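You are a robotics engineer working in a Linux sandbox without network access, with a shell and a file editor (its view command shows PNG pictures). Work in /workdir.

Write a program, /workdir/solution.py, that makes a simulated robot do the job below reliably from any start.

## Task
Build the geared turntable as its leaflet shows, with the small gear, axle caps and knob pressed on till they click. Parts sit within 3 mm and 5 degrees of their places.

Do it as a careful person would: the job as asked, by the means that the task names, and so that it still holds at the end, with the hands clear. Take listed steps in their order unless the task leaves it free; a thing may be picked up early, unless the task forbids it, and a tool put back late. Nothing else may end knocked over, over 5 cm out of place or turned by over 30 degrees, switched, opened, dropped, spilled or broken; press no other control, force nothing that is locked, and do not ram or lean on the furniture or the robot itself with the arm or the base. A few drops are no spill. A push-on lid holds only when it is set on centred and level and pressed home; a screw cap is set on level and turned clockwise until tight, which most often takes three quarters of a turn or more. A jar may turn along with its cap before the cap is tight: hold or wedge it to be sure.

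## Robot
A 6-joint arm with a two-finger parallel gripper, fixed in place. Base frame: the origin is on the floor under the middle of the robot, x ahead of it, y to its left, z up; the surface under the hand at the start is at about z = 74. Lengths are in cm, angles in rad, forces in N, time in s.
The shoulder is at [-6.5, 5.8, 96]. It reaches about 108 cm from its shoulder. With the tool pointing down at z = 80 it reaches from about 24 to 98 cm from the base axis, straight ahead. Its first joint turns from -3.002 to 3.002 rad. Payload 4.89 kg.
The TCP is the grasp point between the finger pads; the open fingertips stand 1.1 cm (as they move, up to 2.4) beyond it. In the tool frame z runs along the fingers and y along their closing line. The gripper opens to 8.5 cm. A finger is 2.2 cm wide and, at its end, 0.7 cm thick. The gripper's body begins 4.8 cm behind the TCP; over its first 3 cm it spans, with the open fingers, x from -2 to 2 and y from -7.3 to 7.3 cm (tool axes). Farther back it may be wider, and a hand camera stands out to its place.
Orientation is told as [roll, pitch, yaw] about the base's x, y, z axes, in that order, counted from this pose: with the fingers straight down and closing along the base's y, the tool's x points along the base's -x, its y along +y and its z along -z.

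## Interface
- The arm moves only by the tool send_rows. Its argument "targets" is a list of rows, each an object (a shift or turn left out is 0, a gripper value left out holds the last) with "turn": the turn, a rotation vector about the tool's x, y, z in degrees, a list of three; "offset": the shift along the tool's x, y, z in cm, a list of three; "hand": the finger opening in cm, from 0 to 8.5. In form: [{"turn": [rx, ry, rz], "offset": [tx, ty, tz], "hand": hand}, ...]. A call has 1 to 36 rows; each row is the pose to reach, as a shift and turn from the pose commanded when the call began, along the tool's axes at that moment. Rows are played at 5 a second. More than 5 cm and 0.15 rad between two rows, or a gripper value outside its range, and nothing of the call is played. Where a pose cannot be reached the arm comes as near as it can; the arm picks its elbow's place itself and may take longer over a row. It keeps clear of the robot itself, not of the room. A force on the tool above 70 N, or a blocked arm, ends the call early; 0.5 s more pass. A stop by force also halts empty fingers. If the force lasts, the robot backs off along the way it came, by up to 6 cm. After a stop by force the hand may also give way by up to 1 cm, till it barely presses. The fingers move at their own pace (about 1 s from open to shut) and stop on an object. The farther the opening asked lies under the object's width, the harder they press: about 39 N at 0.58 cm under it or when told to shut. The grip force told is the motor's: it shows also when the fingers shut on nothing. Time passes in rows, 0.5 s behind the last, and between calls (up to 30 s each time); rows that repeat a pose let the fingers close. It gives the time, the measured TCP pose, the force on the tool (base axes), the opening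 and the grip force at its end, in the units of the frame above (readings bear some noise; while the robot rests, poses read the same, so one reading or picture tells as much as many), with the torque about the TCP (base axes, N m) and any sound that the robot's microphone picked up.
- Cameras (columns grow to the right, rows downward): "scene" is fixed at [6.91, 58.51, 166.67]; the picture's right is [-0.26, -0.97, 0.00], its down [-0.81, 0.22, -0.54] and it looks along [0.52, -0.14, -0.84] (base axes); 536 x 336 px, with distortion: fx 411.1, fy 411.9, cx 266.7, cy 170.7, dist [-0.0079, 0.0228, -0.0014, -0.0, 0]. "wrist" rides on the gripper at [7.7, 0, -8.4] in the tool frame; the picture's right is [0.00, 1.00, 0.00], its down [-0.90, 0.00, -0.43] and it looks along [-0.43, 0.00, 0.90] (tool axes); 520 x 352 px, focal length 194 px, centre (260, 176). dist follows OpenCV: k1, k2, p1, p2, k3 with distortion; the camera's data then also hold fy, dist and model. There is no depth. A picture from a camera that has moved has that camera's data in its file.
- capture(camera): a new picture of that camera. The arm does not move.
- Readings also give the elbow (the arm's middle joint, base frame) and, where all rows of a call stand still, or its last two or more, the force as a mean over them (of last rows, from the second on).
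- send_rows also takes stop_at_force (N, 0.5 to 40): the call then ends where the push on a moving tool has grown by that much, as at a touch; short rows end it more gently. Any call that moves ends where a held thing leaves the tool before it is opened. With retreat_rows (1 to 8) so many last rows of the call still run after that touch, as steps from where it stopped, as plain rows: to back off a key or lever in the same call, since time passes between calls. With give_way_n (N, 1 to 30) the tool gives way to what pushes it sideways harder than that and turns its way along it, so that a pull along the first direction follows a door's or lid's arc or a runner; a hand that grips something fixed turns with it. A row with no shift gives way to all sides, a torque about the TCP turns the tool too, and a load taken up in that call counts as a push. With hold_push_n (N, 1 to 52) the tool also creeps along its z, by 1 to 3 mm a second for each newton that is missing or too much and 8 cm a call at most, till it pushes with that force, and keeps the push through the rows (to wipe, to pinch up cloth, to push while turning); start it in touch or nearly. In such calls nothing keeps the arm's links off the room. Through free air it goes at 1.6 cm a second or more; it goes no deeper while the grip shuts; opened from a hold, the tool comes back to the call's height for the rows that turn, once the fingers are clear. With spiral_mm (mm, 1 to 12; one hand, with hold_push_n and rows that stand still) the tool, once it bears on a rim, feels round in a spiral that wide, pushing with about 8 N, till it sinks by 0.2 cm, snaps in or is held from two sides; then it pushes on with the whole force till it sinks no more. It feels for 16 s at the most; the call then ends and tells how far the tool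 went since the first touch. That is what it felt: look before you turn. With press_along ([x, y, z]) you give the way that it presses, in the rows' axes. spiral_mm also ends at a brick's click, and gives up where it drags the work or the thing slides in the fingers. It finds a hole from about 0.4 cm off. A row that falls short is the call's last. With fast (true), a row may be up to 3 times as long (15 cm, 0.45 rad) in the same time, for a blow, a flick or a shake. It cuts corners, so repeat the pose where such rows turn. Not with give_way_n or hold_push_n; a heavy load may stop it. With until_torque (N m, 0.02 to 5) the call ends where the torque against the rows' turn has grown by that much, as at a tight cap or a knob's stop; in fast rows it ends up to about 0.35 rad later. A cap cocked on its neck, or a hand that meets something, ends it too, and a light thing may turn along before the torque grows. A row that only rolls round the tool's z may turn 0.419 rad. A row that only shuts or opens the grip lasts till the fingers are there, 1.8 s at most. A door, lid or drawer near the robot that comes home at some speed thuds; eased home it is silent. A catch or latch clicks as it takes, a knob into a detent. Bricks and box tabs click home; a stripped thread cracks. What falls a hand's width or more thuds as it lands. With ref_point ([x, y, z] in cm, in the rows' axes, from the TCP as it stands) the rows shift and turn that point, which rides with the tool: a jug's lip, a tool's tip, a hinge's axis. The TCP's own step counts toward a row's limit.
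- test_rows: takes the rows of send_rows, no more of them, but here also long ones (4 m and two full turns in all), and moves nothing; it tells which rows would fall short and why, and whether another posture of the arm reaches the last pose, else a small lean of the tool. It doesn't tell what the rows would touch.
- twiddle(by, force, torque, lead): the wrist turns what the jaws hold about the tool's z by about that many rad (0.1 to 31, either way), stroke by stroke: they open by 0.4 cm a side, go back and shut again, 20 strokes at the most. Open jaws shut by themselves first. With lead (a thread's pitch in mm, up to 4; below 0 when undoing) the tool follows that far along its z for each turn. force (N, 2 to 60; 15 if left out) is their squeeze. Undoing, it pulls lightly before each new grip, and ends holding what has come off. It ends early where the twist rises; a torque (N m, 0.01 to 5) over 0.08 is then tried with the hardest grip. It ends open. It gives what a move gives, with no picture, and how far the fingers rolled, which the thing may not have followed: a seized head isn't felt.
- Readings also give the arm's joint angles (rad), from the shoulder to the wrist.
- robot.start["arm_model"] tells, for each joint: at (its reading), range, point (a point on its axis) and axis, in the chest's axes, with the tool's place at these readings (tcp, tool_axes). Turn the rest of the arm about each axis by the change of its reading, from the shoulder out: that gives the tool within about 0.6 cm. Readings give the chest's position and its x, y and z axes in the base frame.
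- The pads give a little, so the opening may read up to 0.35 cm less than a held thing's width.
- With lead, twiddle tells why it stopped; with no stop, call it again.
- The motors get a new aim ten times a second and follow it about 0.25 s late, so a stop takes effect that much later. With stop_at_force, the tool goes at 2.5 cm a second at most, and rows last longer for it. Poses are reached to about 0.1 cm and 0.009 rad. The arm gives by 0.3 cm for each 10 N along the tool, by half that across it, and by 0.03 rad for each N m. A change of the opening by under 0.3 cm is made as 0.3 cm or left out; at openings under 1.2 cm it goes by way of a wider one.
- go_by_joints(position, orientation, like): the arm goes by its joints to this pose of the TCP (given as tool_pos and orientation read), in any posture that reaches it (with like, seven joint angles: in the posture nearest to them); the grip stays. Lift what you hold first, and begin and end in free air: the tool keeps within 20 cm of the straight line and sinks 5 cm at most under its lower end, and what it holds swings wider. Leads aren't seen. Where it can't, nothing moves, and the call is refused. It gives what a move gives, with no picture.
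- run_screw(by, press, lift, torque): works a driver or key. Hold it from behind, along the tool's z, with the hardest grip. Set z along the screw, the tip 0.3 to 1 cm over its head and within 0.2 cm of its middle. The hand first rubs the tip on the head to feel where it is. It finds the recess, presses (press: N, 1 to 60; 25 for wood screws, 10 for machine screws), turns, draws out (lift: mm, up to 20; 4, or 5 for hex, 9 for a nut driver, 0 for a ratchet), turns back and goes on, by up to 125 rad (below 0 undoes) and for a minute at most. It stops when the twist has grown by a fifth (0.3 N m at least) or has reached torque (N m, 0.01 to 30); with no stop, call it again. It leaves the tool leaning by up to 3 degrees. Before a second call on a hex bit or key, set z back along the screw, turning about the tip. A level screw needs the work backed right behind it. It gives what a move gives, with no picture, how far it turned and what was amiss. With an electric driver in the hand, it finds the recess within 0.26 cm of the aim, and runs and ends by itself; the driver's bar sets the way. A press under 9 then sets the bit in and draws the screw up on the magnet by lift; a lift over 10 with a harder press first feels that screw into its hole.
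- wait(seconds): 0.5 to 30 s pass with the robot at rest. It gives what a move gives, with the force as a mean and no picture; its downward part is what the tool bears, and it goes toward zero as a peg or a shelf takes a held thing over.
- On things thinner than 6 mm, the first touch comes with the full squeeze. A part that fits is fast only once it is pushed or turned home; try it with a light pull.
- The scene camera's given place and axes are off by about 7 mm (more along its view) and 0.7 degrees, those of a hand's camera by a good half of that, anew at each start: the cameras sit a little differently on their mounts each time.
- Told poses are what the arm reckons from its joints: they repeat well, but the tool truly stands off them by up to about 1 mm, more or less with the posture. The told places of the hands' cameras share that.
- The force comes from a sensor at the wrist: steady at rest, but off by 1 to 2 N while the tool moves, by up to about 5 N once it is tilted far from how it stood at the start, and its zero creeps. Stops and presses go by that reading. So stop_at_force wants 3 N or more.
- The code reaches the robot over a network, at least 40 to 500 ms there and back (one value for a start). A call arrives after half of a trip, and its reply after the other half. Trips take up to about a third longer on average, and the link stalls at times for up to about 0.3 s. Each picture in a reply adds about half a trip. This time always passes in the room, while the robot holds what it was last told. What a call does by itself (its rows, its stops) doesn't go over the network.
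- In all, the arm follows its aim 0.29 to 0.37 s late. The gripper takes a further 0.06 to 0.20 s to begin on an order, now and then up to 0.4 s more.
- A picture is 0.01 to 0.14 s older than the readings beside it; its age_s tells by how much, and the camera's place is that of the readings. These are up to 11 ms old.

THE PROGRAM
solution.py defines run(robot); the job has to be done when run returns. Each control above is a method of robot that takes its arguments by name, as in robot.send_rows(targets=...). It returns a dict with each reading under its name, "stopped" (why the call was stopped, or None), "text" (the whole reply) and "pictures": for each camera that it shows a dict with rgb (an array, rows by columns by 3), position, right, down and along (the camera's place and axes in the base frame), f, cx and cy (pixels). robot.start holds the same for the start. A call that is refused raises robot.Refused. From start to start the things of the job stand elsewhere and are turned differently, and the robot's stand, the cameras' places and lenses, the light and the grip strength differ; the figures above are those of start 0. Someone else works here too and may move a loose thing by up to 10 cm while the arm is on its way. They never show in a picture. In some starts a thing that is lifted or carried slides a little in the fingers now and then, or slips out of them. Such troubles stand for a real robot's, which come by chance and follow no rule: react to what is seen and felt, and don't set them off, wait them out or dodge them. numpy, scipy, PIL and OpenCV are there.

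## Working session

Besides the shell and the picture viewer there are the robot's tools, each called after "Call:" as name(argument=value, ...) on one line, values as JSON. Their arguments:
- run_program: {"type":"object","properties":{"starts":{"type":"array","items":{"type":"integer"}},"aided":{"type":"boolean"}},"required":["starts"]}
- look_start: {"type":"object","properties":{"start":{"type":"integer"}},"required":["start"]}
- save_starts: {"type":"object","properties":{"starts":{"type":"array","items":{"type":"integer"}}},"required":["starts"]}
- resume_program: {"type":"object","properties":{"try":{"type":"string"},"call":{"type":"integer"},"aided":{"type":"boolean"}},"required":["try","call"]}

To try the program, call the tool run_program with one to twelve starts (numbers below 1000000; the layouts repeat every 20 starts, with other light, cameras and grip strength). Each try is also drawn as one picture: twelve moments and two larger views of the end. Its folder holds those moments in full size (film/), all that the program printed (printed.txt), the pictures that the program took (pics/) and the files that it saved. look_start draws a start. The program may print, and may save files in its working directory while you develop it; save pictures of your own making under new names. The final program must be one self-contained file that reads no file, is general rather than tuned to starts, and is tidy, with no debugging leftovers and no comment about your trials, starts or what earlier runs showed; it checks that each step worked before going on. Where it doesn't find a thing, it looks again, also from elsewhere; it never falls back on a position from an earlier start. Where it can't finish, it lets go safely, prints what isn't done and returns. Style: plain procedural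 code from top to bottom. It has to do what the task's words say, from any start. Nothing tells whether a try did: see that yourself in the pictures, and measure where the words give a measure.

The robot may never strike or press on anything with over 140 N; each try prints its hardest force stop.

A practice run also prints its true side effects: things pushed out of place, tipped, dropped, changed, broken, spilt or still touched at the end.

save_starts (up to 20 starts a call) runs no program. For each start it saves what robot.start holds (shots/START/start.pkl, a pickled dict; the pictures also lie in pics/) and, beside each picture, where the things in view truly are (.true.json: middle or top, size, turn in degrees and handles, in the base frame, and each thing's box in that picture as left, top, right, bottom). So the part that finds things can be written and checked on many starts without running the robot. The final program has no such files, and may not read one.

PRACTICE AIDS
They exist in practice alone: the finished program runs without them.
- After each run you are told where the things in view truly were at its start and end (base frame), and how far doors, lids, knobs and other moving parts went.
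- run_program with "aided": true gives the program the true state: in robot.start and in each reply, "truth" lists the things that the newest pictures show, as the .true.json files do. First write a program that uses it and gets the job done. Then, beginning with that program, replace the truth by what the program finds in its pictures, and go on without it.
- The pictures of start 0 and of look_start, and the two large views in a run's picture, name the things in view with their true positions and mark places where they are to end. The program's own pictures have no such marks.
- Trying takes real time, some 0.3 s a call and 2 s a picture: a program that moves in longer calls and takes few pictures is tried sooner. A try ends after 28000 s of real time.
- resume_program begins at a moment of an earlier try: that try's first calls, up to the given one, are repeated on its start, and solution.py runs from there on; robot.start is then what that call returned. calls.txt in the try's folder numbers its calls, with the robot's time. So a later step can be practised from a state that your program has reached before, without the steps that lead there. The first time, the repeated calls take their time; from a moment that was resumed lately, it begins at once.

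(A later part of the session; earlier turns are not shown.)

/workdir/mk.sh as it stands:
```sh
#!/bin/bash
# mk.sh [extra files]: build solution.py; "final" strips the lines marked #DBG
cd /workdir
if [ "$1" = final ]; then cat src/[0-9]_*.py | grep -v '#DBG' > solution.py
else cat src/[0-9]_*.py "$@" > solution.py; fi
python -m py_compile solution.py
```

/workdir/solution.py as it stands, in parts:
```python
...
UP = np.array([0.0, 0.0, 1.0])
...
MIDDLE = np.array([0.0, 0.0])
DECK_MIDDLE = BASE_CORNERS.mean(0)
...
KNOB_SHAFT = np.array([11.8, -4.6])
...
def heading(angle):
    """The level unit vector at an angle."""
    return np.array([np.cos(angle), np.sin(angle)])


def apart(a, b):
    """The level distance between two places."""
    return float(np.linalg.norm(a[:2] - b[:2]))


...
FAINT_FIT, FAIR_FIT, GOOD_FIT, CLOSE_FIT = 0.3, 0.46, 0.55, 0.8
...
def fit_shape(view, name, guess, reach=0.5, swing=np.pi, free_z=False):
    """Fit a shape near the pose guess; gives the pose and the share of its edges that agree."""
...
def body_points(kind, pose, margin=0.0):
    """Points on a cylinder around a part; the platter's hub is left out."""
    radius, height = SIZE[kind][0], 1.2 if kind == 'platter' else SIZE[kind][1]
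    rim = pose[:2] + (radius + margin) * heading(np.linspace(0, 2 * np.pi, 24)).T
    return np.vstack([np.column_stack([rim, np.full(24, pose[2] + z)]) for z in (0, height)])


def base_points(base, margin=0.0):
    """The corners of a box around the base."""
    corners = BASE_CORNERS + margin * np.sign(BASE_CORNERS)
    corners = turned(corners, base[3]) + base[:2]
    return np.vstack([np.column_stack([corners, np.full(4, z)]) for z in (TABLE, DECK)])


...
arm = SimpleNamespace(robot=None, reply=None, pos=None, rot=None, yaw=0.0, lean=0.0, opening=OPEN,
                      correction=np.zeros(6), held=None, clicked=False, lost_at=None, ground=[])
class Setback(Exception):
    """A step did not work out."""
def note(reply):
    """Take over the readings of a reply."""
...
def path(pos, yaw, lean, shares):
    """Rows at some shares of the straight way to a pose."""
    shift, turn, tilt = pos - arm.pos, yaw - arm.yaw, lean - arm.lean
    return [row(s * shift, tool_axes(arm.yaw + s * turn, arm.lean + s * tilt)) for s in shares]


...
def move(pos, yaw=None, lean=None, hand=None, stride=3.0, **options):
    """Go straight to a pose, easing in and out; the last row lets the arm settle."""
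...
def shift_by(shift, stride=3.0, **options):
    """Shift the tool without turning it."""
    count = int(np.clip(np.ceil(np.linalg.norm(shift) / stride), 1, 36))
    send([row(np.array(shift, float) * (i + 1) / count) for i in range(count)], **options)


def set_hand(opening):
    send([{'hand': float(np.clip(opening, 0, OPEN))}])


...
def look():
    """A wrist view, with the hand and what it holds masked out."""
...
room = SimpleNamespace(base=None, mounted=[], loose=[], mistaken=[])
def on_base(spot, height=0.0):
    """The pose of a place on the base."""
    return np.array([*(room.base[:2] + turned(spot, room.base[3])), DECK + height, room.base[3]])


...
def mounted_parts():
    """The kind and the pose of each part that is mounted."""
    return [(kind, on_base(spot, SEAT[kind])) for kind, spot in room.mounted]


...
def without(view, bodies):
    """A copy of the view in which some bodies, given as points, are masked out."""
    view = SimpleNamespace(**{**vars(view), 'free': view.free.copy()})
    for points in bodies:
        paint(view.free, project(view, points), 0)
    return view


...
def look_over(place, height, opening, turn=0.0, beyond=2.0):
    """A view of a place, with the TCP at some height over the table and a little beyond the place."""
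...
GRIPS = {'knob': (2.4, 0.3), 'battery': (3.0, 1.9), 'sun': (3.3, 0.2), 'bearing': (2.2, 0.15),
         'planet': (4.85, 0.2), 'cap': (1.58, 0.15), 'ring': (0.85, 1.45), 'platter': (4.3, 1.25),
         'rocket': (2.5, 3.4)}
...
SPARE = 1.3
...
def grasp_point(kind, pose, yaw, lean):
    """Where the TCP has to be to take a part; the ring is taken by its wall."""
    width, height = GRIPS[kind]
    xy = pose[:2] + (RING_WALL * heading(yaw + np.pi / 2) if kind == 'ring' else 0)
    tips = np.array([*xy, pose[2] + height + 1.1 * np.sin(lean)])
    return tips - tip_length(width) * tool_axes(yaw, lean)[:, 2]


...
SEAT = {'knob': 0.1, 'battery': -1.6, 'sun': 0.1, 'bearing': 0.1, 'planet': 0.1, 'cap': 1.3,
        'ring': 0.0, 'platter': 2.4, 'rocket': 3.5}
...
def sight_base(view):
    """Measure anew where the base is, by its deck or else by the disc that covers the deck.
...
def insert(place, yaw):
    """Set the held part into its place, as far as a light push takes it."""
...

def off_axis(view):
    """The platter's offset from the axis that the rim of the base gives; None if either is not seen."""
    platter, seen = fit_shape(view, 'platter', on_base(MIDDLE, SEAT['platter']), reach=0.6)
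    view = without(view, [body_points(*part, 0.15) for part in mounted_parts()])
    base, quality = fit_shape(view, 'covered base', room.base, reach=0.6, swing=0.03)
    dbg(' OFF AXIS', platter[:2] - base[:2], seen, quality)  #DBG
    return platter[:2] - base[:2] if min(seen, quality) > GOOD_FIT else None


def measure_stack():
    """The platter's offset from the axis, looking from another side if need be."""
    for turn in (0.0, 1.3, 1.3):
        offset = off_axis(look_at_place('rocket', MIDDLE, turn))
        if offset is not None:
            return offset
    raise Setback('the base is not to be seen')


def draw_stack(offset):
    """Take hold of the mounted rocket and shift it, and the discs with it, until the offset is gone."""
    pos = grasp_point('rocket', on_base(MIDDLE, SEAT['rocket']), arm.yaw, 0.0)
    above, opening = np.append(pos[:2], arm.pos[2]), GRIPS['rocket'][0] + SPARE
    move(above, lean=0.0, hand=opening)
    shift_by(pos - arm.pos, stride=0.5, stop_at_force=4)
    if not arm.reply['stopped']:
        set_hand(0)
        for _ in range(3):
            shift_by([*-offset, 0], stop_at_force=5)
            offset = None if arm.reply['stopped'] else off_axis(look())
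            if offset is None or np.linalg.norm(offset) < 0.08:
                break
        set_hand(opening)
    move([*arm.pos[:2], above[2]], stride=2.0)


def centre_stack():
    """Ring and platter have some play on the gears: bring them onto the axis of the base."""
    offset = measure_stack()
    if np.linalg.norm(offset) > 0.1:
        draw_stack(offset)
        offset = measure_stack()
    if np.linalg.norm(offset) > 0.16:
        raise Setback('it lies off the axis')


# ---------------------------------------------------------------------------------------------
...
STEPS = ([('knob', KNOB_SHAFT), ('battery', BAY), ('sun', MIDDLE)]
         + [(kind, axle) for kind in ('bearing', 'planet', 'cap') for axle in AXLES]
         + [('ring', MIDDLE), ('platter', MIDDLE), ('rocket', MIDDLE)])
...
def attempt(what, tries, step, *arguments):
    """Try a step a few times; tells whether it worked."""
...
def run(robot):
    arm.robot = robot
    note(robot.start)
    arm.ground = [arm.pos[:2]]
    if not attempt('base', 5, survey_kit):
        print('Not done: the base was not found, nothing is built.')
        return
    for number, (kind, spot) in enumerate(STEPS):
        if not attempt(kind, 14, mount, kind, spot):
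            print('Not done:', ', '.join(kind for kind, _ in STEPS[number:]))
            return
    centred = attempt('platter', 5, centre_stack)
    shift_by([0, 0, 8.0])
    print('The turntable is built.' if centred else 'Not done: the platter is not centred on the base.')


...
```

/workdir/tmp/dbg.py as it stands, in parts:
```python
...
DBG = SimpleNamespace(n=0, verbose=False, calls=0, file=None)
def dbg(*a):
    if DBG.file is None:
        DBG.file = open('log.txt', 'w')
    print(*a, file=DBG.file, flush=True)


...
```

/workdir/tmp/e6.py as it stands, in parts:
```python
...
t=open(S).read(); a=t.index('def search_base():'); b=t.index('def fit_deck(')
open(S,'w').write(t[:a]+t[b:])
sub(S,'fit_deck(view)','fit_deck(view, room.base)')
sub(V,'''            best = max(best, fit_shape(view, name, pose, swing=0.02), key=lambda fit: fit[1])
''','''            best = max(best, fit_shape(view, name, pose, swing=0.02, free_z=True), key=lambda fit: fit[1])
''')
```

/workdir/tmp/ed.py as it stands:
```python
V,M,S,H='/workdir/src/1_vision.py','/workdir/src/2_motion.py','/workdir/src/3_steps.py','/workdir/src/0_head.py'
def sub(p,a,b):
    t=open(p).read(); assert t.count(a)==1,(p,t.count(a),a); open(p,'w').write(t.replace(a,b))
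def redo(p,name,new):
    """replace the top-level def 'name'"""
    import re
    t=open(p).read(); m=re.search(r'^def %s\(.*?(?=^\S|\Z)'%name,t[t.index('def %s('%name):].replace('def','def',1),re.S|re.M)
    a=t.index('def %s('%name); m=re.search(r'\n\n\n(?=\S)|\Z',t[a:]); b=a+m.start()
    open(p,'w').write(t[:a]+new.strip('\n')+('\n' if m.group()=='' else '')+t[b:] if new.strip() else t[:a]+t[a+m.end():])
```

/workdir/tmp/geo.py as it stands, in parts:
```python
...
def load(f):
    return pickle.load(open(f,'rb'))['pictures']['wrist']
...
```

View /workdir/tmp/t_off.png

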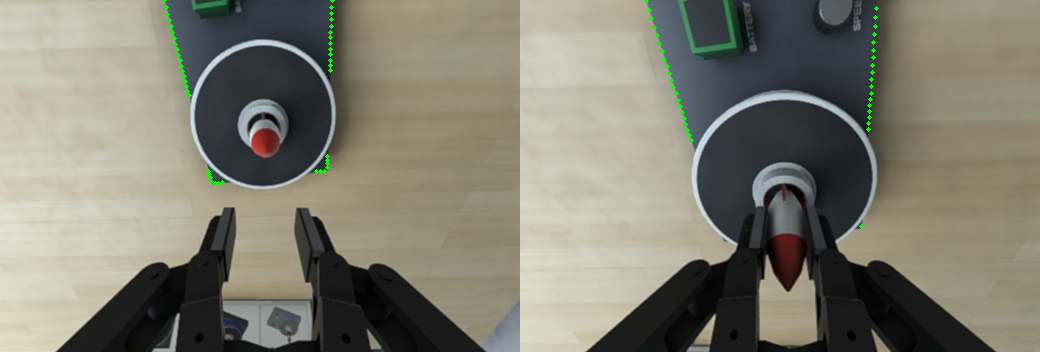

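```bash
cd /workdir && python - <<'EOF'
import sys; sys.path.insert(0,'tmp')
from ed import *
redo(S,'off_axis','''
def fit_platter(view):
    """The pose of the mounted platter, and how well it was seen."""
    return fit_shape(view, 'platter', on_base(MIDDLE, SEAT['platter']), reach=0.6)
''')
redo(S,'measure_stack','''
def off_axis():
    """The platter's offset from the axis of the base, from a view that shows the base's whole rim."""
    for turn in (0.0, 1.3, -1.3):
        view = look_over(on_base(DECK_MIDDLE), 27.0, GRIPS['rocket'][0] + SPARE, turn)
        sight_base(view)
        platter, seen = fit_platter(view)
        view = without(view, [body_points(*part, 0.15) for part in mounted_parts()])
        base, quality = fit_shape(view, 'covered base', room.base, reach=0.6, swing=0.03)
        dbg(' OFF AXIS', platter[:2] - base[:2], seen, quality)  #DBG
        if min(seen, quality) > GOOD_FIT:
            return platter[:2] - base[:2]
    raise Setback('the base is not to be seen')
''')
redo(S,'draw_stack','''
def draw_stack(shift):
    """Take hold of the mounted rocket and draw it along until the platter has moved by a level shift."""
    pos = grasp_point('rocket', on_base(MIDDLE, SEAT['rocket']), arm.yaw, 0.0)
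    above = pos + 7.0 * UP
    move(above, lean=0.0)
    shift_by(pos - arm.pos, stride=0.5, stop_at_force=4)
    if not arm.reply['stopped']:
        target = fit_platter(look())[0][:2] + shift
        set_hand(0)
        for _ in range(4):
            platter, seen = fit_platter(look())
            dbg(' DRAW', target - platter[:2], seen)  #DBG
            if arm.reply['stopped'] or seen < GOOD_FIT or apart(platter, target) < 0.06:
                break
            shift_by([*(target - platter[:2]), 0], stop_at_force=5)
        set_hand(GRIPS['rocket'][0] + SPARE)
    move([*arm.pos[:2], above[2]], stride=2.0)
''')
redo(S,'centre_stack','''
def centre_stack():
    """Ring and platter have some play on the gears: bring them onto the axis of the base."""
    offset = off_axis()
    if np.linalg.norm(offset) > 0.1:
        draw_stack(-offset)
        offset = off_axis()
    if np.linalg.norm(offset) > 0.15:
        raise Setback('it lies off the axis')
''')
sub(S,'''    centred = attempt('platter', 5, centre_stack)
    shift_by([0, 0, 8.0])
    print('The turntable is built.' if centred else 'Not done: the platter is not centred on the base.')''',
'''    if not attempt('platter', 5, centre_stack):
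        print('Not done: the platter is not centred on the base.')
        return
    print('The turntable is built.')''')
EOF
cat > tmp/mkexp8.py <<'EOF'
import sys,pickle,numpy as np
p=pickle.load(open(sys.argv[1],'rb'))
open('tmp/exp8.py','w').write(f'''

def run(robot):
    arm.robot = robot
    note(robot.wait(seconds=0.5))
    arm.correction = np.array({p['mount'].tolist()})
    room.base = np.array({p['base'].tolist()})
    room.mounted = list(STEPS)
    arm.ground = [arm.pos[:2]] + list(base_points(room.base, 10)[:4, :2])
    for k in range(7):
        if k:
            draw_stack(0.25 * heading(k * 1.1))
        dbg('ROUND', k, attempt('platter', 5, centre_stack))
        dbg('ROUND truth', [(t['name'][:7], t['centre'][:2], t['tilt']) for t in DBG.truth if t['name'] in ('turntable base', 'ring gear', 'platter', 'model rocket', 'small gear')])
''')
EOF
python tmp/mkexp8.py runs/043_start1043/p090.pkl && ./mk.sh tmp/dbg.py tmp/exp8.py && grep -n " capture" runs/043_start1043/calls.txt | sed -n 86,91p
```

```text
351:351 822.7 s capture
354:354 826.6 s capture
358:358 834.1 s capture
361:361 839.4 s capture
366:366 849.5 s capture
368:368 851.5 s capture
```

Call:
resume_program(try="043_start1043", call=366, aided=true)

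```text
start 1043: the program ran to its end; ended at 1087 s after 169 calls; force stops 0; side effects: none; picture: runs/044_start1043/film.png
truly, at the start (base frame, cm): turntable base middle [44.9, 36.3, 76.8], turned -129.0 degrees; battery middle [71.3, 12.1, 76.0], turned -113.0 degrees; axle bearing middle [26.0, 40.8, 74.3], turned -79.0 degrees; planet gear middle [54.0, 52.6, 74.5], turned 45.0 degrees; axle bearing middle [64.2, 30.7, 74.3], turned 134.0 degrees; planet gear middle [40.2, 58.0, 74.5], turned -66.0 degrees; axle bearing middle [32.1, 73.7, 74.3], turned 27.0 degrees; planet gear middle [38.0, 68.2, 74.5], turned 142.0 degrees; ring gear middle [94.2, 25.7, 75.5], turned 61.0 degrees; platter middle [76.7, 40.4, 75.3], turned 130.0 degrees; model rocket middle [55.4, 23.3, 78.2], turned 120.0 degrees; axle cap middle [54.3, 71.2, 74.5], turned -7.0 degrees; axle cap middle [28.3, 30.2, 74.5], turned -156.0 degrees; axle cap middle [20.9, 45.5, 74.5], turned 77.0 degrees; small gear middle [35.3, 52.9, 75.0], turned 105.0 degrees; speed knob middle [84.8, 11.8, 74.9], turned -20.0 degrees
truly, at the end (base frame, cm): turntable base middle [45.0, 36.3, 76.8], turned -129.0 degrees; battery middle [42.4, 27.7, 78.0], turned -39.0 degrees; ring gear middle [47.3, 39.0, 79.1], turned 70.0 degrees; platter middle [47.2, 39.0, 81.3], turned 146.0 degrees; model rocket middle [47.1, 39.0, 85.4], turned 143.0 degrees; speed knob middle [36.2, 32.8, 78.7], turned 19.0 degrees
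```

```bash
cd /workdir; d=$(ls -d runs/*_start1043 | tail -1); echo $d; grep -E "OFF AXIS|DRAW|ROUND|SETBACK|stopped in row" $d/log.txt | cut -c1-210
```

```text
runs/044_start1043
 OFF AXIS [0.188 0.102] 1.0 0.9479166666666666
 DRAW [-0.205 -0.081] 0.9274193548387096
 DRAW [ 0.087 -0.007] 0.9274193548387096
 DRAW [0.018 0.055] 0.92
 OFF AXIS [-0.019  0.011] 1.0 0.9690721649484536
ROUND 0 True
ROUND truth [('turntab', [45.0, 36.3], 0), ('ring ge', [47.2, 39.1], 0), ('platter', [47.2, 39.0], 0), ('model r', [47.2, 39.0], 0), ('small g', [47.2, 39.0], 0)]
 DRAW [0.132 0.234] 0.9274193548387096
 DRAW [0.074 0.053] 0.9274193548387096
 DRAW [0.024 0.026] 0.9274193548387096
 OFF AXIS [0.095 0.244] 1.0 0.9583333333333334
 DRAW [-0.075 -0.253] 0.9274193548387096
 DRAW [-0.052 -0.088] 0.912
 DRAW [-0.003 -0.006] 0.92
 OFF AXIS [ 0.031 -0.049] 1.0 0.9791666666666666
ROUND 1 True
ROUND truth [('turntab', [45.0, 36.3], 0), ('ring ge', [47.2, 39.0], 0), ('platter', [47.2, 39.0], 0), ('model r', [47.3, 38.9], 0), ('small g', [47.2, 39.0], 0)]
 DRAW [-0.156  0.206] 0.9274193548387096
 DRAW [-0.068  0.062] 0.9206349206349206
 DRAW [-0.059  0.037] 0.9206349206349206
 DRAW [ 0.102 -0.006] 0.9206349206349206
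 OFF AXIS [-0.185  0.179] 1.0 0.9587628865979382
 DRAW [ 0.182 -0.176] 0.92
 DRAW [-0.002 -0.102] 0.92
 DRAW [0.028 0.015] 0.92
 OFF AXIS [-0.011 -0.01 ] 1.0 0.9693877551020408
ROUND 2 True
ROUND truth [('turntab', [45.0, 36.3], 0), ('ring ge', [47.1, 39.1], 0), ('platter', [47.2, 39.0], 0), ('model r', [47.2, 38.9], 0), ('small g', [47.2, 39.0], 0)]
 DRAW [-0.243 -0.052] 0.9274193548387096
 DRAW [-0.022 -0.018] 0.9193548387096774
 OFF AXIS [-0.246 -0.036] 1.0 0.9795918367346939
 DRAW [0.237 0.034] 0.9274193548387096
 DRAW [0.119 0.045] 0.92
 DRAW [0.055 0.023] 0.92
 OFF AXIS [-0.026 -0.041] 1.0 0.9693877551020408
ROUND 3 True
ROUND truth [('turntab', [45.0, 36.3], 0), ('ring ge', [47.1, 39.0], 0), ('platter', [47.2, 39.0], 0), ('model r', [47.2, 39.0], 0), ('small g', [47.2, 39.0], 0)]
 DRAW [-0.054 -0.24 ] 0.9274193548387096
 DRAW [-0.005 -0.058] 0.92
 OFF AXIS [-0.066 -0.243] 1.0 0.9693877551020408
 DRAW [0.072 0.253] 0.9274193548387096
 DRAW [0.038 0.111] 0.928
 DRAW [ 0.017 -0.035] 0.928
 OFF AXIS [-0.015  0.06 ] 0.993421052631579 0.9690721649484536
ROUND 4 True
ROUND truth [('turntab', [45.0, 36.3], 0), ('ring ge', [47.2, 39.0], 0), ('platter', [47.2, 39.1], 0), ('model r', [47.2, 39.1], 0), ('small g', [47.2, 39.0], 0)]
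 DRAW [ 0.193 -0.185] 0.9274193548387096
 DRAW [-0.043 -0.026] 0.92
 OFF AXIS [ 0.2   -0.046] 1.0 0.9387755102040817
 DRAW [-0.19   0.058] 0.9274193548387096
 DRAW [-0.071  0.004] 0.9193548387096774
 DRAW [0.055 0.001] 0.9193548387096774
 OFF AXIS [-0.022  0.003] 1.0 1.0
ROUND 5 True
ROUND truth [('turntab', [45.0, 36.3], 0), ('ring ge', [47.3, 39.0], 0), ('platter', [47.2, 39.0], 0), ('model r', [47.1, 39.0], 0), ('small g', [47.2, 39.0], 0)]
 DRAW [0.262 0.082] 0.92
 DRAW [0.088 0.077] 0.9274193548387096
 DRAW [-0.017  0.007] 0.9274193548387096
 OFF AXIS [0.245 0.083] 1.0 0.9896907216494846
 DRAW [-0.233 -0.07 ] 0.9274193548387096
 DRAW [-0.157 -0.047] 0.92
 DRAW [0.047 0.005] 0.9274193548387096
 OFF AXIS [-0.032  0.032] 1.0 0.9587628865979382
ROUND 6 True
ROUND truth [('turntab', [45.0, 36.3], 0), ('ring ge', [47.3, 39.0], 0), ('platter', [47.2, 39.0], 0), ('model r', [47.1, 39.0], 0), ('small g', [47.2, 39.0], 0)]
```

```bash
cd /workdir && ./mk.sh final && python tmp/lint.py; grep -c -i "dbg\|log_\|truth" solution.py; awk 'length>112' solution.py | wc -l; cp solution.py tmp/solution_final_v7.py; rm -rf tmp/src_v7; cp -r src tmp/src_v7; md5sum solution.py; diff tmp/solution_final_v6.py solution.py
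```

```text
unused top set()
   no doc: circle
   no doc: polygon
   no doc: square
   no doc: plainly_upright
   no doc: set_hand
   no doc: height_over_seat
   no doc: run
lines 1682 >120 0 >110 1 >100 58
0
0
f9225cf8ff04cee906b5a81ab3f27e77  solution.py
435,436c435,436
<     """Points on a cylinder around a part."""
<     radius, height = SIZE[kind]
---
>     """Points on a cylinder around a part; the platter's hub is left out."""
>     radius, height = SIZE[kind][0], 1.2 if kind == 'platter' else SIZE[kind][1]
834,841d833
< def held_outline():
<     """Points around the held part, for masking it out."""
<     points = body_points(arm.held.kind, held_pose(), 0.1)
<     if arm.held.kind == 'platter':
<         points[:, 2] = np.minimum(points[:, 2], held_pose()[2] + 1.2)
<     return points
< 
< 
1431c1423
<         view = without(view, [] if kind == 'ring' else [held_outline()])
---
>         view = without(view, [] if kind == 'ring' else [body_points(kind, held_pose(), 0.1)])
1586a1579,1624
> def fit_platter(view):
>     """The pose of the mounted platter, and how well it was seen."""
>     return fit_shape(view, 'platter', on_base(MIDDLE, SEAT['platter']), reach=0.6)
> 
> 
> def off_axis():
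>     """The platter's offset from the axis of the base, from a view that shows the base's whole rim."""
>     for turn in (0.0, 1.3, -1.3):
>         view = look_over(on_base(DECK_MIDDLE), 27.0, GRIPS['rocket'][0] + SPARE, turn)
>         sight_base(view)
>         platter, seen = fit_platter(view)
>         view = without(view, [body_points(*part, 0.15) for part in mounted_parts()])
>         base, quality = fit_shape(view, 'covered base', room.base, reach=0.6, swing=0.03)
>         if min(seen, quality) > GOOD_FIT:
>             return platter[:2] - base[:2]
>     raise Setback('the base is not to be seen')
> 
> 
> def draw_stack(shift):
>     """Take hold of the mounted rocket and draw it along until the platter has moved by a level shift."""
>     pos = grasp_point('rocket', on_base(MIDDLE, SEAT['rocket']), arm.yaw, 0.0)
>     above = pos + 7.0 * UP
>     move(above, lean=0.0)
>     shift_by(pos - arm.pos, stride=0.5, stop_at_force=4)
>     if not arm.reply['stopped']:
>         target = fit_platter(look())[0][:2] + shift
>         set_hand(0)
>         for _ in range(4):
>             platter, seen = fit_platter(look())
>             if arm.reply['stopped'] or seen < GOOD_FIT or apart(platter, target) < 0.06:
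>                 break
>             shift_by([*(target - platter[:2]), 0], stop_at_force=5)
>         set_hand(GRIPS['rocket'][0] + SPARE)
>     move([*arm.pos[:2], above[2]], stride=2.0)
> 
> 
> def centre_stack():
>     """Ring and platter have some play on the gears: bring them onto the axis of the base."""
>     offset = off_axis()
>     if np.linalg.norm(offset) > 0.1:
>         draw_stack(-offset)
>         offset = off_axis()
>     if np.linalg.norm(offset) > 0.15:
>         raise Setback('it lies off the axis')
> 
> 
1640c1678,1680
<     shift_by([0, 0, 8.0])
---
>     if not attempt('platter', 5, centre_stack):
>         print('Not done: the platter is not centred on the base.')
>         return
```

Call:
run_program(starts=[250,251,252,253,254,255,256,257,258,259])

```text
start 250: the program ran to its end; ended at 491 s after 217 calls; force stops 0; side effects: none; picture: runs/045_start250/film.png
truly, at the start (base frame, cm): turntable base middle [61.5, 30.2, 76.8], turned -48.0 degrees; battery middle [75.5, 20.5, 76.0], turned 78.0 degrees; axle bearing middle [54.4, 16.5, 74.3], turned 103.0 degrees; planet gear middle [43.9, 37.3, 74.5], turned 142.0 degrees; axle bearing middle [35.9, 47.6, 74.3], turned 30.0 degrees; planet gear middle [26.7, 31.8, 74.5], turned -119.0 degrees; axle bearing middle [51.9, 46.2, 74.3], turned 57.0 degrees; planet gear middle [36.4, 61.8, 74.5], turned 85.0 degrees; ring gear middle [82.0, -0.4, 75.5], turned 114.0 degrees; platter middle [82.6, 35.7, 75.3], turned 126.0 degrees; model rocket middle [95.9, 26.1, 78.2], turned 37.0 degrees; axle cap middle [74.9, 43.9, 74.5], turned -119.0 degrees; axle cap middle [62.9, 47.8, 74.5], turned 22.0 degrees; small gear middle [21.4, 44.8, 75.0], turned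 47.0 degrees; speed knob middle [86.1, 15.2, 74.9], turned -45.0 degrees
truly, at the end (base frame, cm): turntable base middle [61.5, 30.2, 76.8], turned -48.0 degrees; battery middle [75.5, 20.5, 76.0], turned 78.0 degrees; axle bearing middle [54.4, 16.5, 74.3], turned 103.0 degrees; planet gear middle [43.9, 37.3, 74.5], turned 142.0 degrees; axle bearing middle [35.9, 47.6, 74.3], turned 30.0 degrees; planet gear middle [26.7, 31.8, 74.5], turned -119.0 degrees; axle bearing middle [51.9, 46.2, 74.3], turned 57.0 degrees; planet gear middle [36.4, 61.8, 74.5], turned 85.0 degrees; ring gear middle [82.0, -0.4, 75.5], turned 114.0 degrees; platter middle [82.6, 35.7, 75.3], turned 126.0 degrees; model rocket middle [95.9, 26.0, 78.3], turned 37.0 degrees; axle cap middle [74.9, 43.9, 74.5], turned -119.0 degrees; axle cap middle [62.9, 47.8, 74.5], turned 22.0 degrees; small gear middle [21.4, 44.8, 75.0], turned 47.0 degrees; speed knob middle [86.1, 15.2, 74.9], turned -45.0 degrees; turntable leaflet middle [81.2, 66.8, 87.3], turned -47.0 degrees
knob: it does not stand where it was seen
knob: it does not stand where it was seen
knob: it does not stand where it was seen
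knob: it does not stand where it was seen
knob: it does not stand where it was seen
knob: it does not stand where it was seen
knob: the grip missed
knob: it does not stand where it was seen
knob: it does not stand where it was seen
knob: the grip missed
knob: it does not stand where it was seen
knob: it does not stand where it was seen
knob: it does not stand where it was seen
knob: it does not stand where it was seen
Not done: knob, battery, sun, bearing, bearing, bearing, planet, planet, planet, cap, cap, cap, ring, platter, rocket

start 251: the program ran to its end; ended at 691 s after 363 calls; force stops 0; side effects: none; picture: runs/045_start251/film.png
truly, at the start (base frame, cm): turntable base middle [62.9, 22.6, 76.8], turned -136.0 degrees; battery middle [63.7, 5.2, 76.0], turned -52.0 degrees; axle bearing middle [55.3, 59.7, 74.3], turned -48.0 degrees; planet gear middle [39.7, 37.9, 74.5], turned -179.0 degrees; axle bearing middle [60.5, 43.9, 74.3], turned -21.0 degrees; planet gear middle [51.6, 48.7, 74.5], turned 161.0 degrees; axle bearing middle [48.3, 32.3, 74.3], turned -36.0 degrees; planet gear middle [28.4, 56.7, 74.5], turned 55.0 degrees; ring gear middle [93.0, 14.7, 75.5], turned -128.0 degrees; platter middle [84.6, 36.4, 75.3], turned -50.0 degrees; model rocket middle [70.1, 44.3, 78.2], turned -23.0 degrees; axle cap middle [61.8, 39.4, 74.5], turned 45.0 degrees; axle cap middle [49.4, 57.0, 74.5], turned -50.0 degrees; axle cap middle [51.3, 64.3, 74.5], turned 16.0 degrees; small gear middle [36.3, 64.9, 75.0], turned 18.0 degrees; speed knob middle [52.7, 30.9, 74.9], turned -137.0 degrees
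truly, at the end (base frame, cm): turntable base middle [62.9, 22.6, 76.8], turned -136.0 degrees; battery middle [59.2, 14.4, 78.0], turned -45.0 degrees; ring gear middle [65.3, 25.1, 79.1], turned -88.0 degrees; platter middle [65.4, 25.0, 81.3], turned -52.0 degrees; model rocket middle [65.4, 25.0, 85.4], turned -35.0 degrees; speed knob middle [53.7, 20.2, 78.7], turned -119.0 degrees
The turntable is built.

start 252: the program ran to its end; ended at 806 s after 388 calls; force stops 0; side effects: none; picture: runs/045_start252/film.png
truly, at the start (base frame, cm): turntable base middle [59.5, 13.6, 76.8], turned 105.0 degrees; battery middle [81.4, 44.0, 76.0], turned -7.0 degrees; axle bearing middle [48.2, 27.3, 74.3], turned 82.0 degrees; planet gear middle [77.4, 22.9, 74.5], turned 107.0 degrees; axle bearing middle [39.2, 59.4, 74.3], turned 92.0 degrees; planet gear middle [69.6, 38.6, 74.5], turned -151.0 degrees; axle bearing middle [62.1, 61.7, 74.3], turned -76.0 degrees; planet gear middle [49.9, 40.2, 74.5], turned -179.0 degrees; ring gear middle [95.7, 8.0, 75.5], turned -54.0 degrees; platter middle [90.4, 29.7, 75.3], turned -42.0 degrees; model rocket middle [55.4, 47.8, 78.2], turned -117.0 degrees; axle cap middle [72.4, 46.0, 74.5], turned -165.0 degrees; axle cap middle [53.0, 54.1, 74.5], turned -20.0 degrees; axle cap middle [52.0, 30.2, 74.5], turned 124.0 degrees; small gear middle [48.5, 51.1, 75.0], turned 119.0 degrees; speed knob middle [80.1, 15.3, 74.9], turned -55.0 degrees
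truly, at the end (base frame, cm): turntable base middle [59.3, 13.7, 76.8], turned 106.0 degrees; battery middle [53.8, 20.7, 78.0], turned -74.0 degrees; ring gear middle [60.2, 10.3, 79.1], turned -94.0 degrees; platter middle [60.2, 10.3, 81.3], turned -51.0 degrees; model rocket middle [60.2, 10.2, 85.4], turned -151.0 degrees; speed knob middle [61.4, 23.0, 78.7], turned -44.0 degrees
The turntable is built.

start 253: the program ran to its end; ended at 895 s after 434 calls; force stops 0; side effects: none; picture: runs/045_start253/film.png
truly, at the start (base frame, cm): turntable base middle [59.3, -7.4, 76.8], turned 148.0 degrees; battery middle [77.8, -9.4, 76.0], turned 110.0 degrees; axle bearing middle [74.7, 22.3, 74.3], turned 114.0 degrees; planet gear middle [57.0, 15.4, 74.5], turned 106.0 degrees; axle bearing middle [72.0, 17.4, 74.3], turned -18.0 degrees; planet gear middle [94.5, -4.5, 74.5], turned 166.0 degrees; axle bearing middle [88.3, 27.4, 74.3], turned -29.0 degrees; planet gear middle [86.9, 10.4, 74.5], turned 43.0 degrees; ring gear middle [66.6, -39.8, 75.5], turned 17.0 degrees; platter middle [88.5, -25.8, 75.3], turned -101.0 degrees; model rocket middle [75.6, 11.1, 78.2], turned -145.0 degrees; axle cap middle [80.9, 31.6, 74.5], turned -64.0 degrees; axle cap middle [67.6, 12.6, 74.5], turned -145.0 degrees; axle cap middle [95.9, 14.8, 74.5], turned 92.0 degrees; small gear middle [80.3, -0.1, 75.0], turned -124.0 degrees; speed knob middle [76.5, -18.2, 74.9], turned 64.0 degrees
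truly, at the end (base frame, cm): turntable base middle [59.2, -7.4, 76.8], turned 148.0 degrees; battery middle [50.4, -5.9, 78.0], turned 58.0 degrees; ring gear middle [62.2, -9.2, 79.1], turned 38.0 degrees; platter middle [62.1, -9.2, 81.3], turned -87.0 degrees; model rocket middle [62.1, -9.2, 85.4], turned -164.0 degrees; speed knob middle [54.6, 0.9, 78.7], turned 79.0 degrees
cap: it slipped out of the fingers
The turntable is built.

start 254: the program ran to its end; ended at 833 s after 408 calls; force stops 0; side effects: none; picture: runs/045_start254/film.png
truly, at the start (base frame, cm): turntable base middle [52.7, 28.3, 76.8], turned -42.0 degrees; battery middle [66.5, 47.7, 76.0], turned 55.0 degrees; axle bearing middle [40.0, 62.2, 74.3], turned -74.0 degrees; planet gear middle [46.6, 69.4, 74.5], turned 164.0 degrees; axle bearing middle [19.4, 32.8, 74.3], turned -176.0 degrees; planet gear middle [53.6, 59.2, 74.5], turned 67.0 degrees; axle bearing middle [20.0, 61.8, 74.3], turned 140.0 degrees; planet gear middle [43.3, 50.8, 74.5], turned -121.0 degrees; ring gear middle [77.3, 8.1, 75.5], turned -138.0 degrees; platter middle [72.3, 36.6, 75.3], turned -54.0 degrees; model rocket middle [63.0, 54.6, 78.2], turned -175.0 degrees; axle cap middle [20.2, 38.8, 74.5], turned 83.0 degrees; axle cap middle [55.4, 45.4, 74.5], turned 4.0 degrees; axle cap middle [50.6, 47.8, 74.5], turned -115.0 degrees; small gear middle [34.1, 36.1, 75.0], turned 66.0 degrees; speed knob middle [86.5, 31.9, 74.9], turned -22.0 degrees
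truly, at the end (base frame, cm): turntable base middle [52.8, 28.2, 76.8], turned -42.0 degrees; battery middle [61.3, 25.3, 78.0], turned 48.0 degrees; ring gear middle [50.2, 30.5, 79.1], turned -113.0 degrees; platter middle [50.2, 30.6, 81.3], turned -48.0 degrees; model rocket middle [50.1, 30.6, 85.4], turned 175.0 degrees; speed knob middle [55.9, 19.2, 78.7], turned -22.0 degrees
The turntable is built.

start 255: the program ran to its end; ended at 939 s after 463 calls; force stops 0; side effects: none; picture: runs/045_start255/film.png
truly, at the start (base frame, cm): turntable base middle [54.3, 39.3, 76.8], turned -43.0 degrees; battery middle [62.3, 23.0, 76.0], turned 96.0 degrees; axle bearing middle [52.4, 23.2, 74.3], turned 42.0 degrees; planet gear middle [36.4, 64.7, 74.5], turned -74.0 degrees; axle bearing middle [69.0, 49.9, 74.3], turned -123.0 degrees; planet gear middle [35.1, 32.7, 74.5], turned 167.0 degrees; axle bearing middle [43.8, 51.3, 74.3], turned -57.0 degrees; planet gear middle [34.2, 53.9, 74.5], turned -135.0 degrees; ring gear middle [80.2, 19.9, 75.5], turned -43.0 degrees; platter middle [77.5, 40.9, 75.3], turned 46.0 degrees; model rocket middle [58.1, 62.4, 78.2], turned 15.0 degrees; axle cap middle [20.9, 65.9, 74.5], turned -26.0 degrees; axle cap middle [47.7, 67.8, 74.5], turned 148.0 degrees; axle cap middle [36.9, 76.0, 74.5], turned -72.0 degrees; small gear middle [63.6, 53.1, 75.0], turned -157.0 degrees; speed knob middle [97.0, 17.5, 74.9], turned -43.0 degrees
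truly, at the end (base frame, cm): turntable base middle [54.2, 39.2, 76.8], turned -43.0 degrees; battery middle [62.7, 36.1, 78.0], turned 137.0 degrees; ring gear middle [51.7, 41.6, 79.1], turned -17.0 degrees; platter middle [51.7, 41.5, 81.3], turned 58.0 degrees; model rocket middle [51.6, 41.5, 85.4], turned 7.0 degrees; speed knob middle [57.2, 30.2, 78.7], turned -24.0 degrees; turntable leaflet middle [85.8, 63.2, 87.3], turned -46.0 degrees
bearing: it slid between the fingers
planet: it does not stand where it was seen
The turntable is built.

start 256: the program ran to its end; ended at 1083 s after 525 calls; force stops 0; side effects: none; picture: runs/045_start256/film.png
truly, at the start (base frame, cm): turntable base middle [52.7, 34.3, 76.8], turned -45.0 degrees; battery middle [58.8, 15.4, 76.0], turned 123.0 degrees; axle bearing middle [38.9, 60.0, 74.3], turned 145.0 degrees; planet gear middle [64.9, 52.8, 74.5], turned -51.0 degrees; axle bearing middle [41.2, 48.6, 74.3], turned -89.0 degrees; planet gear middle [35.4, 52.4, 74.5], turned -51.0 degrees; axle bearing middle [47.0, 56.7, 74.3], turned 158.0 degrees; planet gear middle [25.2, 58.2, 74.5], turned 75.0 degrees; ring gear middle [93.6, 21.2, 75.5], turned 36.0 degrees; platter middle [77.0, 36.9, 75.3], turned -55.0 degrees; model rocket middle [65.3, 24.4, 78.2], turned 83.0 degrees; axle cap middle [36.9, 71.9, 74.5], turned -37.0 degrees; axle cap middle [36.3, 19.3, 74.5], turned -60.0 degrees; axle cap middle [35.9, 29.0, 74.5], turned 22.0 degrees; small gear middle [42.8, 25.9, 75.0], turned -105.0 degrees; speed knob middle [50.7, 15.7, 74.9], turned -68.0 degrees
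truly, at the end (base frame, cm): turntable base middle [52.7, 34.2, 76.8], turned -45.0 degrees; battery middle [61.0, 30.8, 78.0], turned 134.0 degrees; ring gear middle [50.2, 36.7, 79.1], turned 49.0 degrees; platter middle [50.2, 36.7, 81.3], turned -33.0 degrees; model rocket middle [50.3, 36.7, 85.4], turned -93.0 degrees; speed knob middle [55.3, 25.1, 78.7], turned -60.0 degrees; turntable leaflet middle [80.2, 66.1, 87.3], turned -41.0 degrees
bearing: it does not stand where it was seen
planet: it slipped out of the fingers
platter: it slipped out of the fingers
rocket: it slipped out of the fingers
rocket: it slipped out of the fingers
The turntable is built.

start 257: the program ran to its end; ended at 934 s after 418 calls; force stops 0; side effects: none; picture: runs/045_start257/film.png
truly, at the start (base frame, cm): turntable base middle [30.0, -50.2, 76.8], turned -21.0 degrees; battery middle [37.5, -70.3, 76.0], turned 69.0 degrees; axle bearing middle [81.4, -39.3, 74.3], turned -19.0 degrees; planet gear middle [77.5, -50.8, 74.5], turned -41.0 degrees; axle bearing middle [48.2, -39.6, 74.3], turned -173.0 degrees; planet gear middle [58.8, -44.6, 74.5], turned -48.0 degrees; axle bearing middle [63.0, -67.4, 74.3], turned -91.0 degrees; planet gear middle [57.9, -55.2, 74.5], turned -4.0 degrees; ring gear middle [12.9, -71.2, 75.5], turned -24.0 degrees; platter middle [51.0, -74.3, 75.3], turned -131.0 degrees; model rocket middle [74.1, -40.5, 78.2], turned -148.0 degrees; axle cap middle [68.6, -44.2, 74.5], turned 109.0 degrees; axle cap middle [54.4, -37.5, 74.5], turned -175.0 degrees; axle cap middle [54.5, -49.1, 74.5], turned -161.0 degrees; small gear middle [66.8, -28.2, 75.0], turned -94.0 degrees; speed knob middle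 [43.3, -41.2, 74.9], turned 31.0 degrees
truly, at the end (base frame, cm): turntable base middle [30.0, -49.7, 76.8], turned -23.0 degrees; battery middle [38.9, -49.9, 78.0], turned 67.0 degrees; ring gear middle [26.7, -48.3, 79.1], turned -5.0 degrees; platter middle [26.7, -48.3, 81.3], turned -139.0 degrees; model rocket middle [26.6, -48.4, 85.4], turned 176.0 degrees; speed knob middle [35.8, -57.2, 78.7], turned 1.0 degrees
battery: it slipped out of the fingers
sun: it does not find its pin
The turntable is built.

start 258: the program ran to its end; ended at 801 s after 406 calls; force stops 0; side effects: none; picture: runs/045_start258/film.png
truly, at the start (base frame, cm): turntable base middle [56.4, 9.3, 76.8], turned -82.0 degrees; battery middle [72.6, 37.5, 76.0], turned 97.0 degrees; axle bearing middle [39.3, 29.6, 74.3], turned -102.0 degrees; planet gear middle [73.1, 22.1, 74.5], turned -47.0 degrees; axle bearing middle [65.5, 40.0, 74.3], turned 65.0 degrees; axle bearing middle [68.6, 58.7, 74.3], turned 70.0 degrees; planet gear middle [39.8, 56.8, 74.5], turned 137.0 degrees; ring gear middle [82.7, -2.0, 75.5], turned -4.0 degrees; platter middle [87.9, 27.6, 75.3], turned 33.0 degrees; model rocket middle [50.8, 55.3, 78.2], turned 164.0 degrees; axle cap middle [31.0, 36.6, 74.5], turned -141.0 degrees; axle cap middle [35.6, 37.4, 74.5], turned 105.0 degrees; axle cap middle [57.9, 60.7, 74.5], turned 143.0 degrees; small gear middle [25.0, 42.6, 75.0], turned -84.0 degrees; speed knob middle [65.9, 22.5, 74.9], turned 47.0 degrees
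truly, at the end (base frame, cm): turntable base middle [56.3, 9.1, 76.8], turned -82.0 degrees; battery middle [60.8, 1.4, 78.0], turned 97.0 degrees; ring gear middle [55.9, 12.7, 79.1], turned 11.0 degrees; platter middle [55.9, 12.6, 81.3], turned 29.0 degrees; model rocket middle [55.8, 12.6, 85.4], turned 128.0 degrees; speed knob middle [52.9, 0.3, 78.7], turned 27.0 degrees
planet: it does not stand where it was seen
planet: it slid between the fingers
The turntable is built.

start 259: the program ran to its end; ended at 859 s after 426 calls; force stops 0; side effects: none; picture: runs/045_start259/film.png
truly, at the start (base frame, cm): turntable base middle [56.5, 23.8, 76.8], turned 52.0 degrees; battery middle [75.2, 21.6, 76.0], turned 12.0 degrees; axle bearing middle [32.4, 60.1, 74.3], turned 159.0 degrees; planet gear middle [42.1, 54.0, 74.5], turned 34.0 degrees; axle bearing middle [55.8, 42.9, 74.3], turned -104.0 degrees; planet gear middle [65.4, 47.9, 74.5], turned 131.0 degrees; axle bearing middle [45.0, 41.8, 74.3], turned -176.0 degrees; planet gear middle [63.0, 57.2, 74.5], turned 87.0 degrees; ring gear middle [95.7, 27.6, 75.5], turned 89.0 degrees; platter middle [81.1, 42.3, 75.3], turned -52.0 degrees; model rocket middle [39.4, 35.0, 78.2], turned -61.0 degrees; axle cap middle [52.5, 73.5, 74.5], turned -121.0 degrees; axle cap middle [40.2, 47.4, 74.5], turned -87.0 degrees; axle cap middle [34.8, 72.6, 74.5], turned -134.0 degrees; small gear middle [23.2, 35.4, 75.0], turned -106.0 degrees; speed knob middle [44.9, 29.7, 74.9], turned 30.0 degrees
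truly, at the end (base frame, cm): turntable base middle [56.5, 23.8, 76.8], turned 52.0 degrees; battery middle [59.0, 32.4, 78.0], turned 52.0 degrees; ring gear middle [54.4, 21.0, 79.1], turned 41.0 degrees; platter middle [54.3, 21.0, 81.3], turned -57.0 degrees; model rocket middle [54.3, 21.0, 85.4], turned -84.0 degrees; speed knob middle [65.3, 27.5, 78.7], turned 46.0 degrees
battery: it does not stand where it was seen
battery: it slid between the fingers
planet: it slid between the fingers
The turntable is built.
```

```bash
cd /workdir && md5sum solution.py; python - <<'EOF'
import glob,os,json,numpy as np
d='runs/045_start250'
fs=sorted(glob.glob(d+'/pics/*wrist.json'),key=lambda p:int(os.path.basename(p).split('_')[0]))
for f in fs[:42]:
    p=json.load(open(f)); ax=np.stack([p['right'],p['down'],p['along']],1)
    R=ax@np.array([[0,-0.903,-0.43],[1,0,0],[0,-0.43,0.903]]).T
    print(os.path.basename(f)[:3],(np.array(p['position'])-R@[7.7,0,-8.4]).round(1),end=' | ')
EOF
```

```text
f9225cf8ff04cee906b5a81ab3f27e77  solution.py
000 [ 47.6 -11.3 105.9] | 004 [ 58.9  32.5 104. ] | 007 [ 59.7  32.4 102. ] | 010 [59.8 31.5 97. ] | 012 [62.2 29.  86.6] | 015 [59.7 33.4 86.5] | 017 [57.9 36.3 90. ] | 020 [ 47.3  28.6 104. ] | 022 [ 33.8  41.7 104. ] | 025 [ 18.7  48.5 104.2] | 028 [ 54.6  12.7 104. ] | 030 [ 55.7  -6.2 104. ] | 033 [ 54.2 -13.3 104.1] | 036 [87.7 23.8 88. ] | 038 [87.8 23.7 87.7] | 041 [87.1 26.  87.7] | 045 [88.3 21.7 87.6] | 049 [95.2 25.9 79.5] | 052 [87.7 23.8 96.1] | 055 [87.7 23.8 87.7] | 057 [87.1 26.  87.7] | 061 [88.3 21.8 87.7] | 065 [95.2 25.9 79.5] | 069 [87.6 23.9 96.1] | 071 [87.7 23.9 87.6] | 073 [87.  26.  87.7] | 078 [88.4 21.7 87.7] | 082 [95.2 26.  79.5] | 085 [87.7 23.8 96. ] | 087 [87.7 23.8 87.7] | 090 [87.  25.9 87.7] |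 093 [88.3 21.7 87.6] | 097 [95.2 26.  79.5] | 100 [87.7 23.7 96.1] | 103 [87.7 23.8 87.6] | 105 [87.1 25.9 87.7] | 109 [88.4 21.7 87.7] | 112 [95.1 26.1 79.5] | 116 [87.8 23.8 96.1] | 118 [87.7 23.9 87.7] | 120 [87.1 25.9 87.7] | 124 [88.4 21.6 87.6] | 
```

View /workdir/runs/045_start250/film.png

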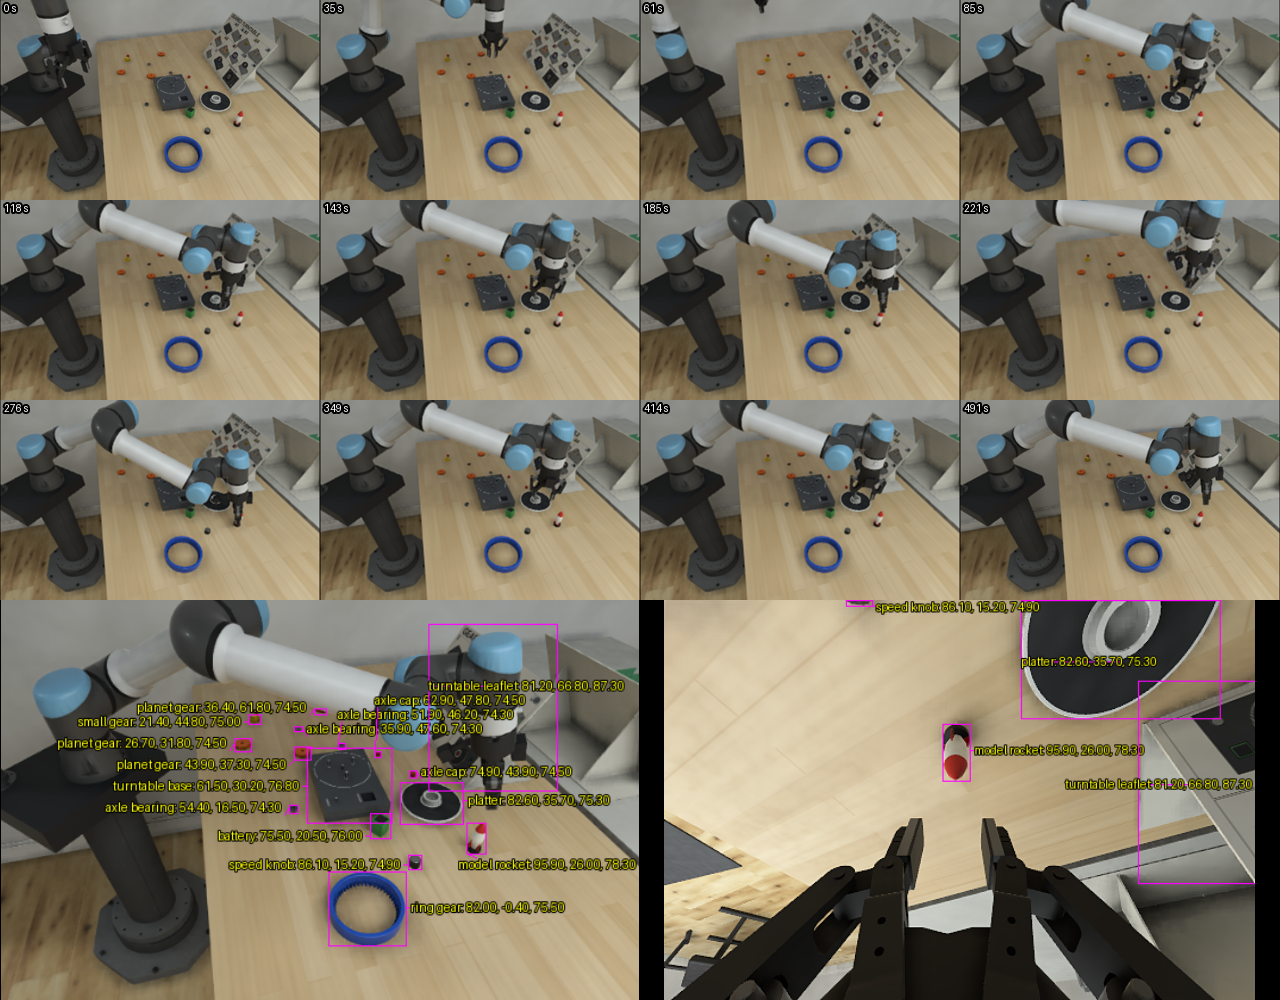

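```bash
cd /workdir && cat > tmp/exp9.py <<'EOF'


def run(robot):
    arm.robot = robot
    note(robot.start)
    arm.ground = [arm.pos[:2]]
    attempt('base', 5, survey_kit)
    dbg('LOOSE', [(t.kind, t.pose[:2].round(1).tolist(), round(t.quality, 2)) for t in room.loose])
    attempt('knob', 3, mount, 'knob', KNOB_SHAFT)
EOF
./mk.sh tmp/dbg.py tmp/exp9.py
```

```text
(no output)
```

Call:
resume_program(try="045_start250", call=0, aided=true)

```text
refused: call: 1 to 217 in that try
```

```bash
cd /workdir && cp tmp/solution_final_v7.py solution.py; d=$(ls -d runs/*_start250 | tail -1); echo $d; grep -v "^   \. " $d/log.txt | cut -c1-700 | head -70
```

```text
runs/045_start250grep: runs/045_start250/log.txt: No such file or directory
```

```bash
cd /workdir && ./mk.sh tmp/dbg.py tmp/exp9.py
```

```text
(no output)
```

Call:
resume_program(try="045_start250", call=1, aided=true)

```text
start 250: the program ran to its end; ended at 125 s after 50 calls; force stops 0; side effects: none; picture: runs/046_start250/film.png
truly, at the start (base frame, cm): turntable base middle [61.5, 30.2, 76.8], turned -48.0 degrees; battery middle [75.5, 20.5, 76.0], turned 78.0 degrees; axle bearing middle [54.4, 16.5, 74.3], turned 103.0 degrees; planet gear middle [43.9, 37.3, 74.5], turned 142.0 degrees; axle bearing middle [35.9, 47.6, 74.3], turned 30.0 degrees; planet gear middle [26.7, 31.8, 74.5], turned -119.0 degrees; axle bearing middle [51.9, 46.2, 74.3], turned 57.0 degrees; planet gear middle [36.4, 61.8, 74.5], turned 85.0 degrees; ring gear middle [82.0, -0.4, 75.5], turned 114.0 degrees; platter middle [82.6, 35.7, 75.3], turned 126.0 degrees; model rocket middle [95.9, 26.1, 78.2], turned 37.0 degrees; axle cap middle [74.9, 43.9, 74.5], turned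 -119.0 degrees; axle cap middle [62.9, 47.8, 74.5], turned 22.0 degrees; small gear middle [21.4, 44.8, 75.0], turned 47.0 degrees; speed knob middle [86.1, 15.2, 74.9], turned -45.0 degrees
truly, at the end (base frame, cm): turntable base middle [61.5, 30.2, 76.8], turned -48.0 degrees; battery middle [75.5, 20.5, 76.0], turned 78.0 degrees; axle bearing middle [54.4, 16.5, 74.3], turned 103.0 degrees; planet gear middle [43.9, 37.3, 74.5], turned 142.0 degrees; axle bearing middle [35.9, 47.6, 74.3], turned 30.0 degrees; planet gear middle [26.7, 31.8, 74.5], turned -119.0 degrees; axle bearing middle [51.9, 46.2, 74.3], turned 57.0 degrees; planet gear middle [36.4, 61.8, 74.5], turned 85.0 degrees; ring gear middle [82.0, -0.4, 75.5], turned 114.0 degrees; platter middle [82.6, 35.7, 75.3], turned 126.0 degrees; model rocket middle [95.9, 26.1, 78.2], turned 37.0 degrees; axle cap middle [74.9, 43.9, 74.5], turned -119.0 degrees; axle cap middle [62.9, 47.8, 74.5], turned 22.0 degrees; small gear middle [21.4, 44.8, 75.0], turned 47.0 degrees; speed knob middle [63.7, 21.0, 78.7], turned -39.0 degrees
```

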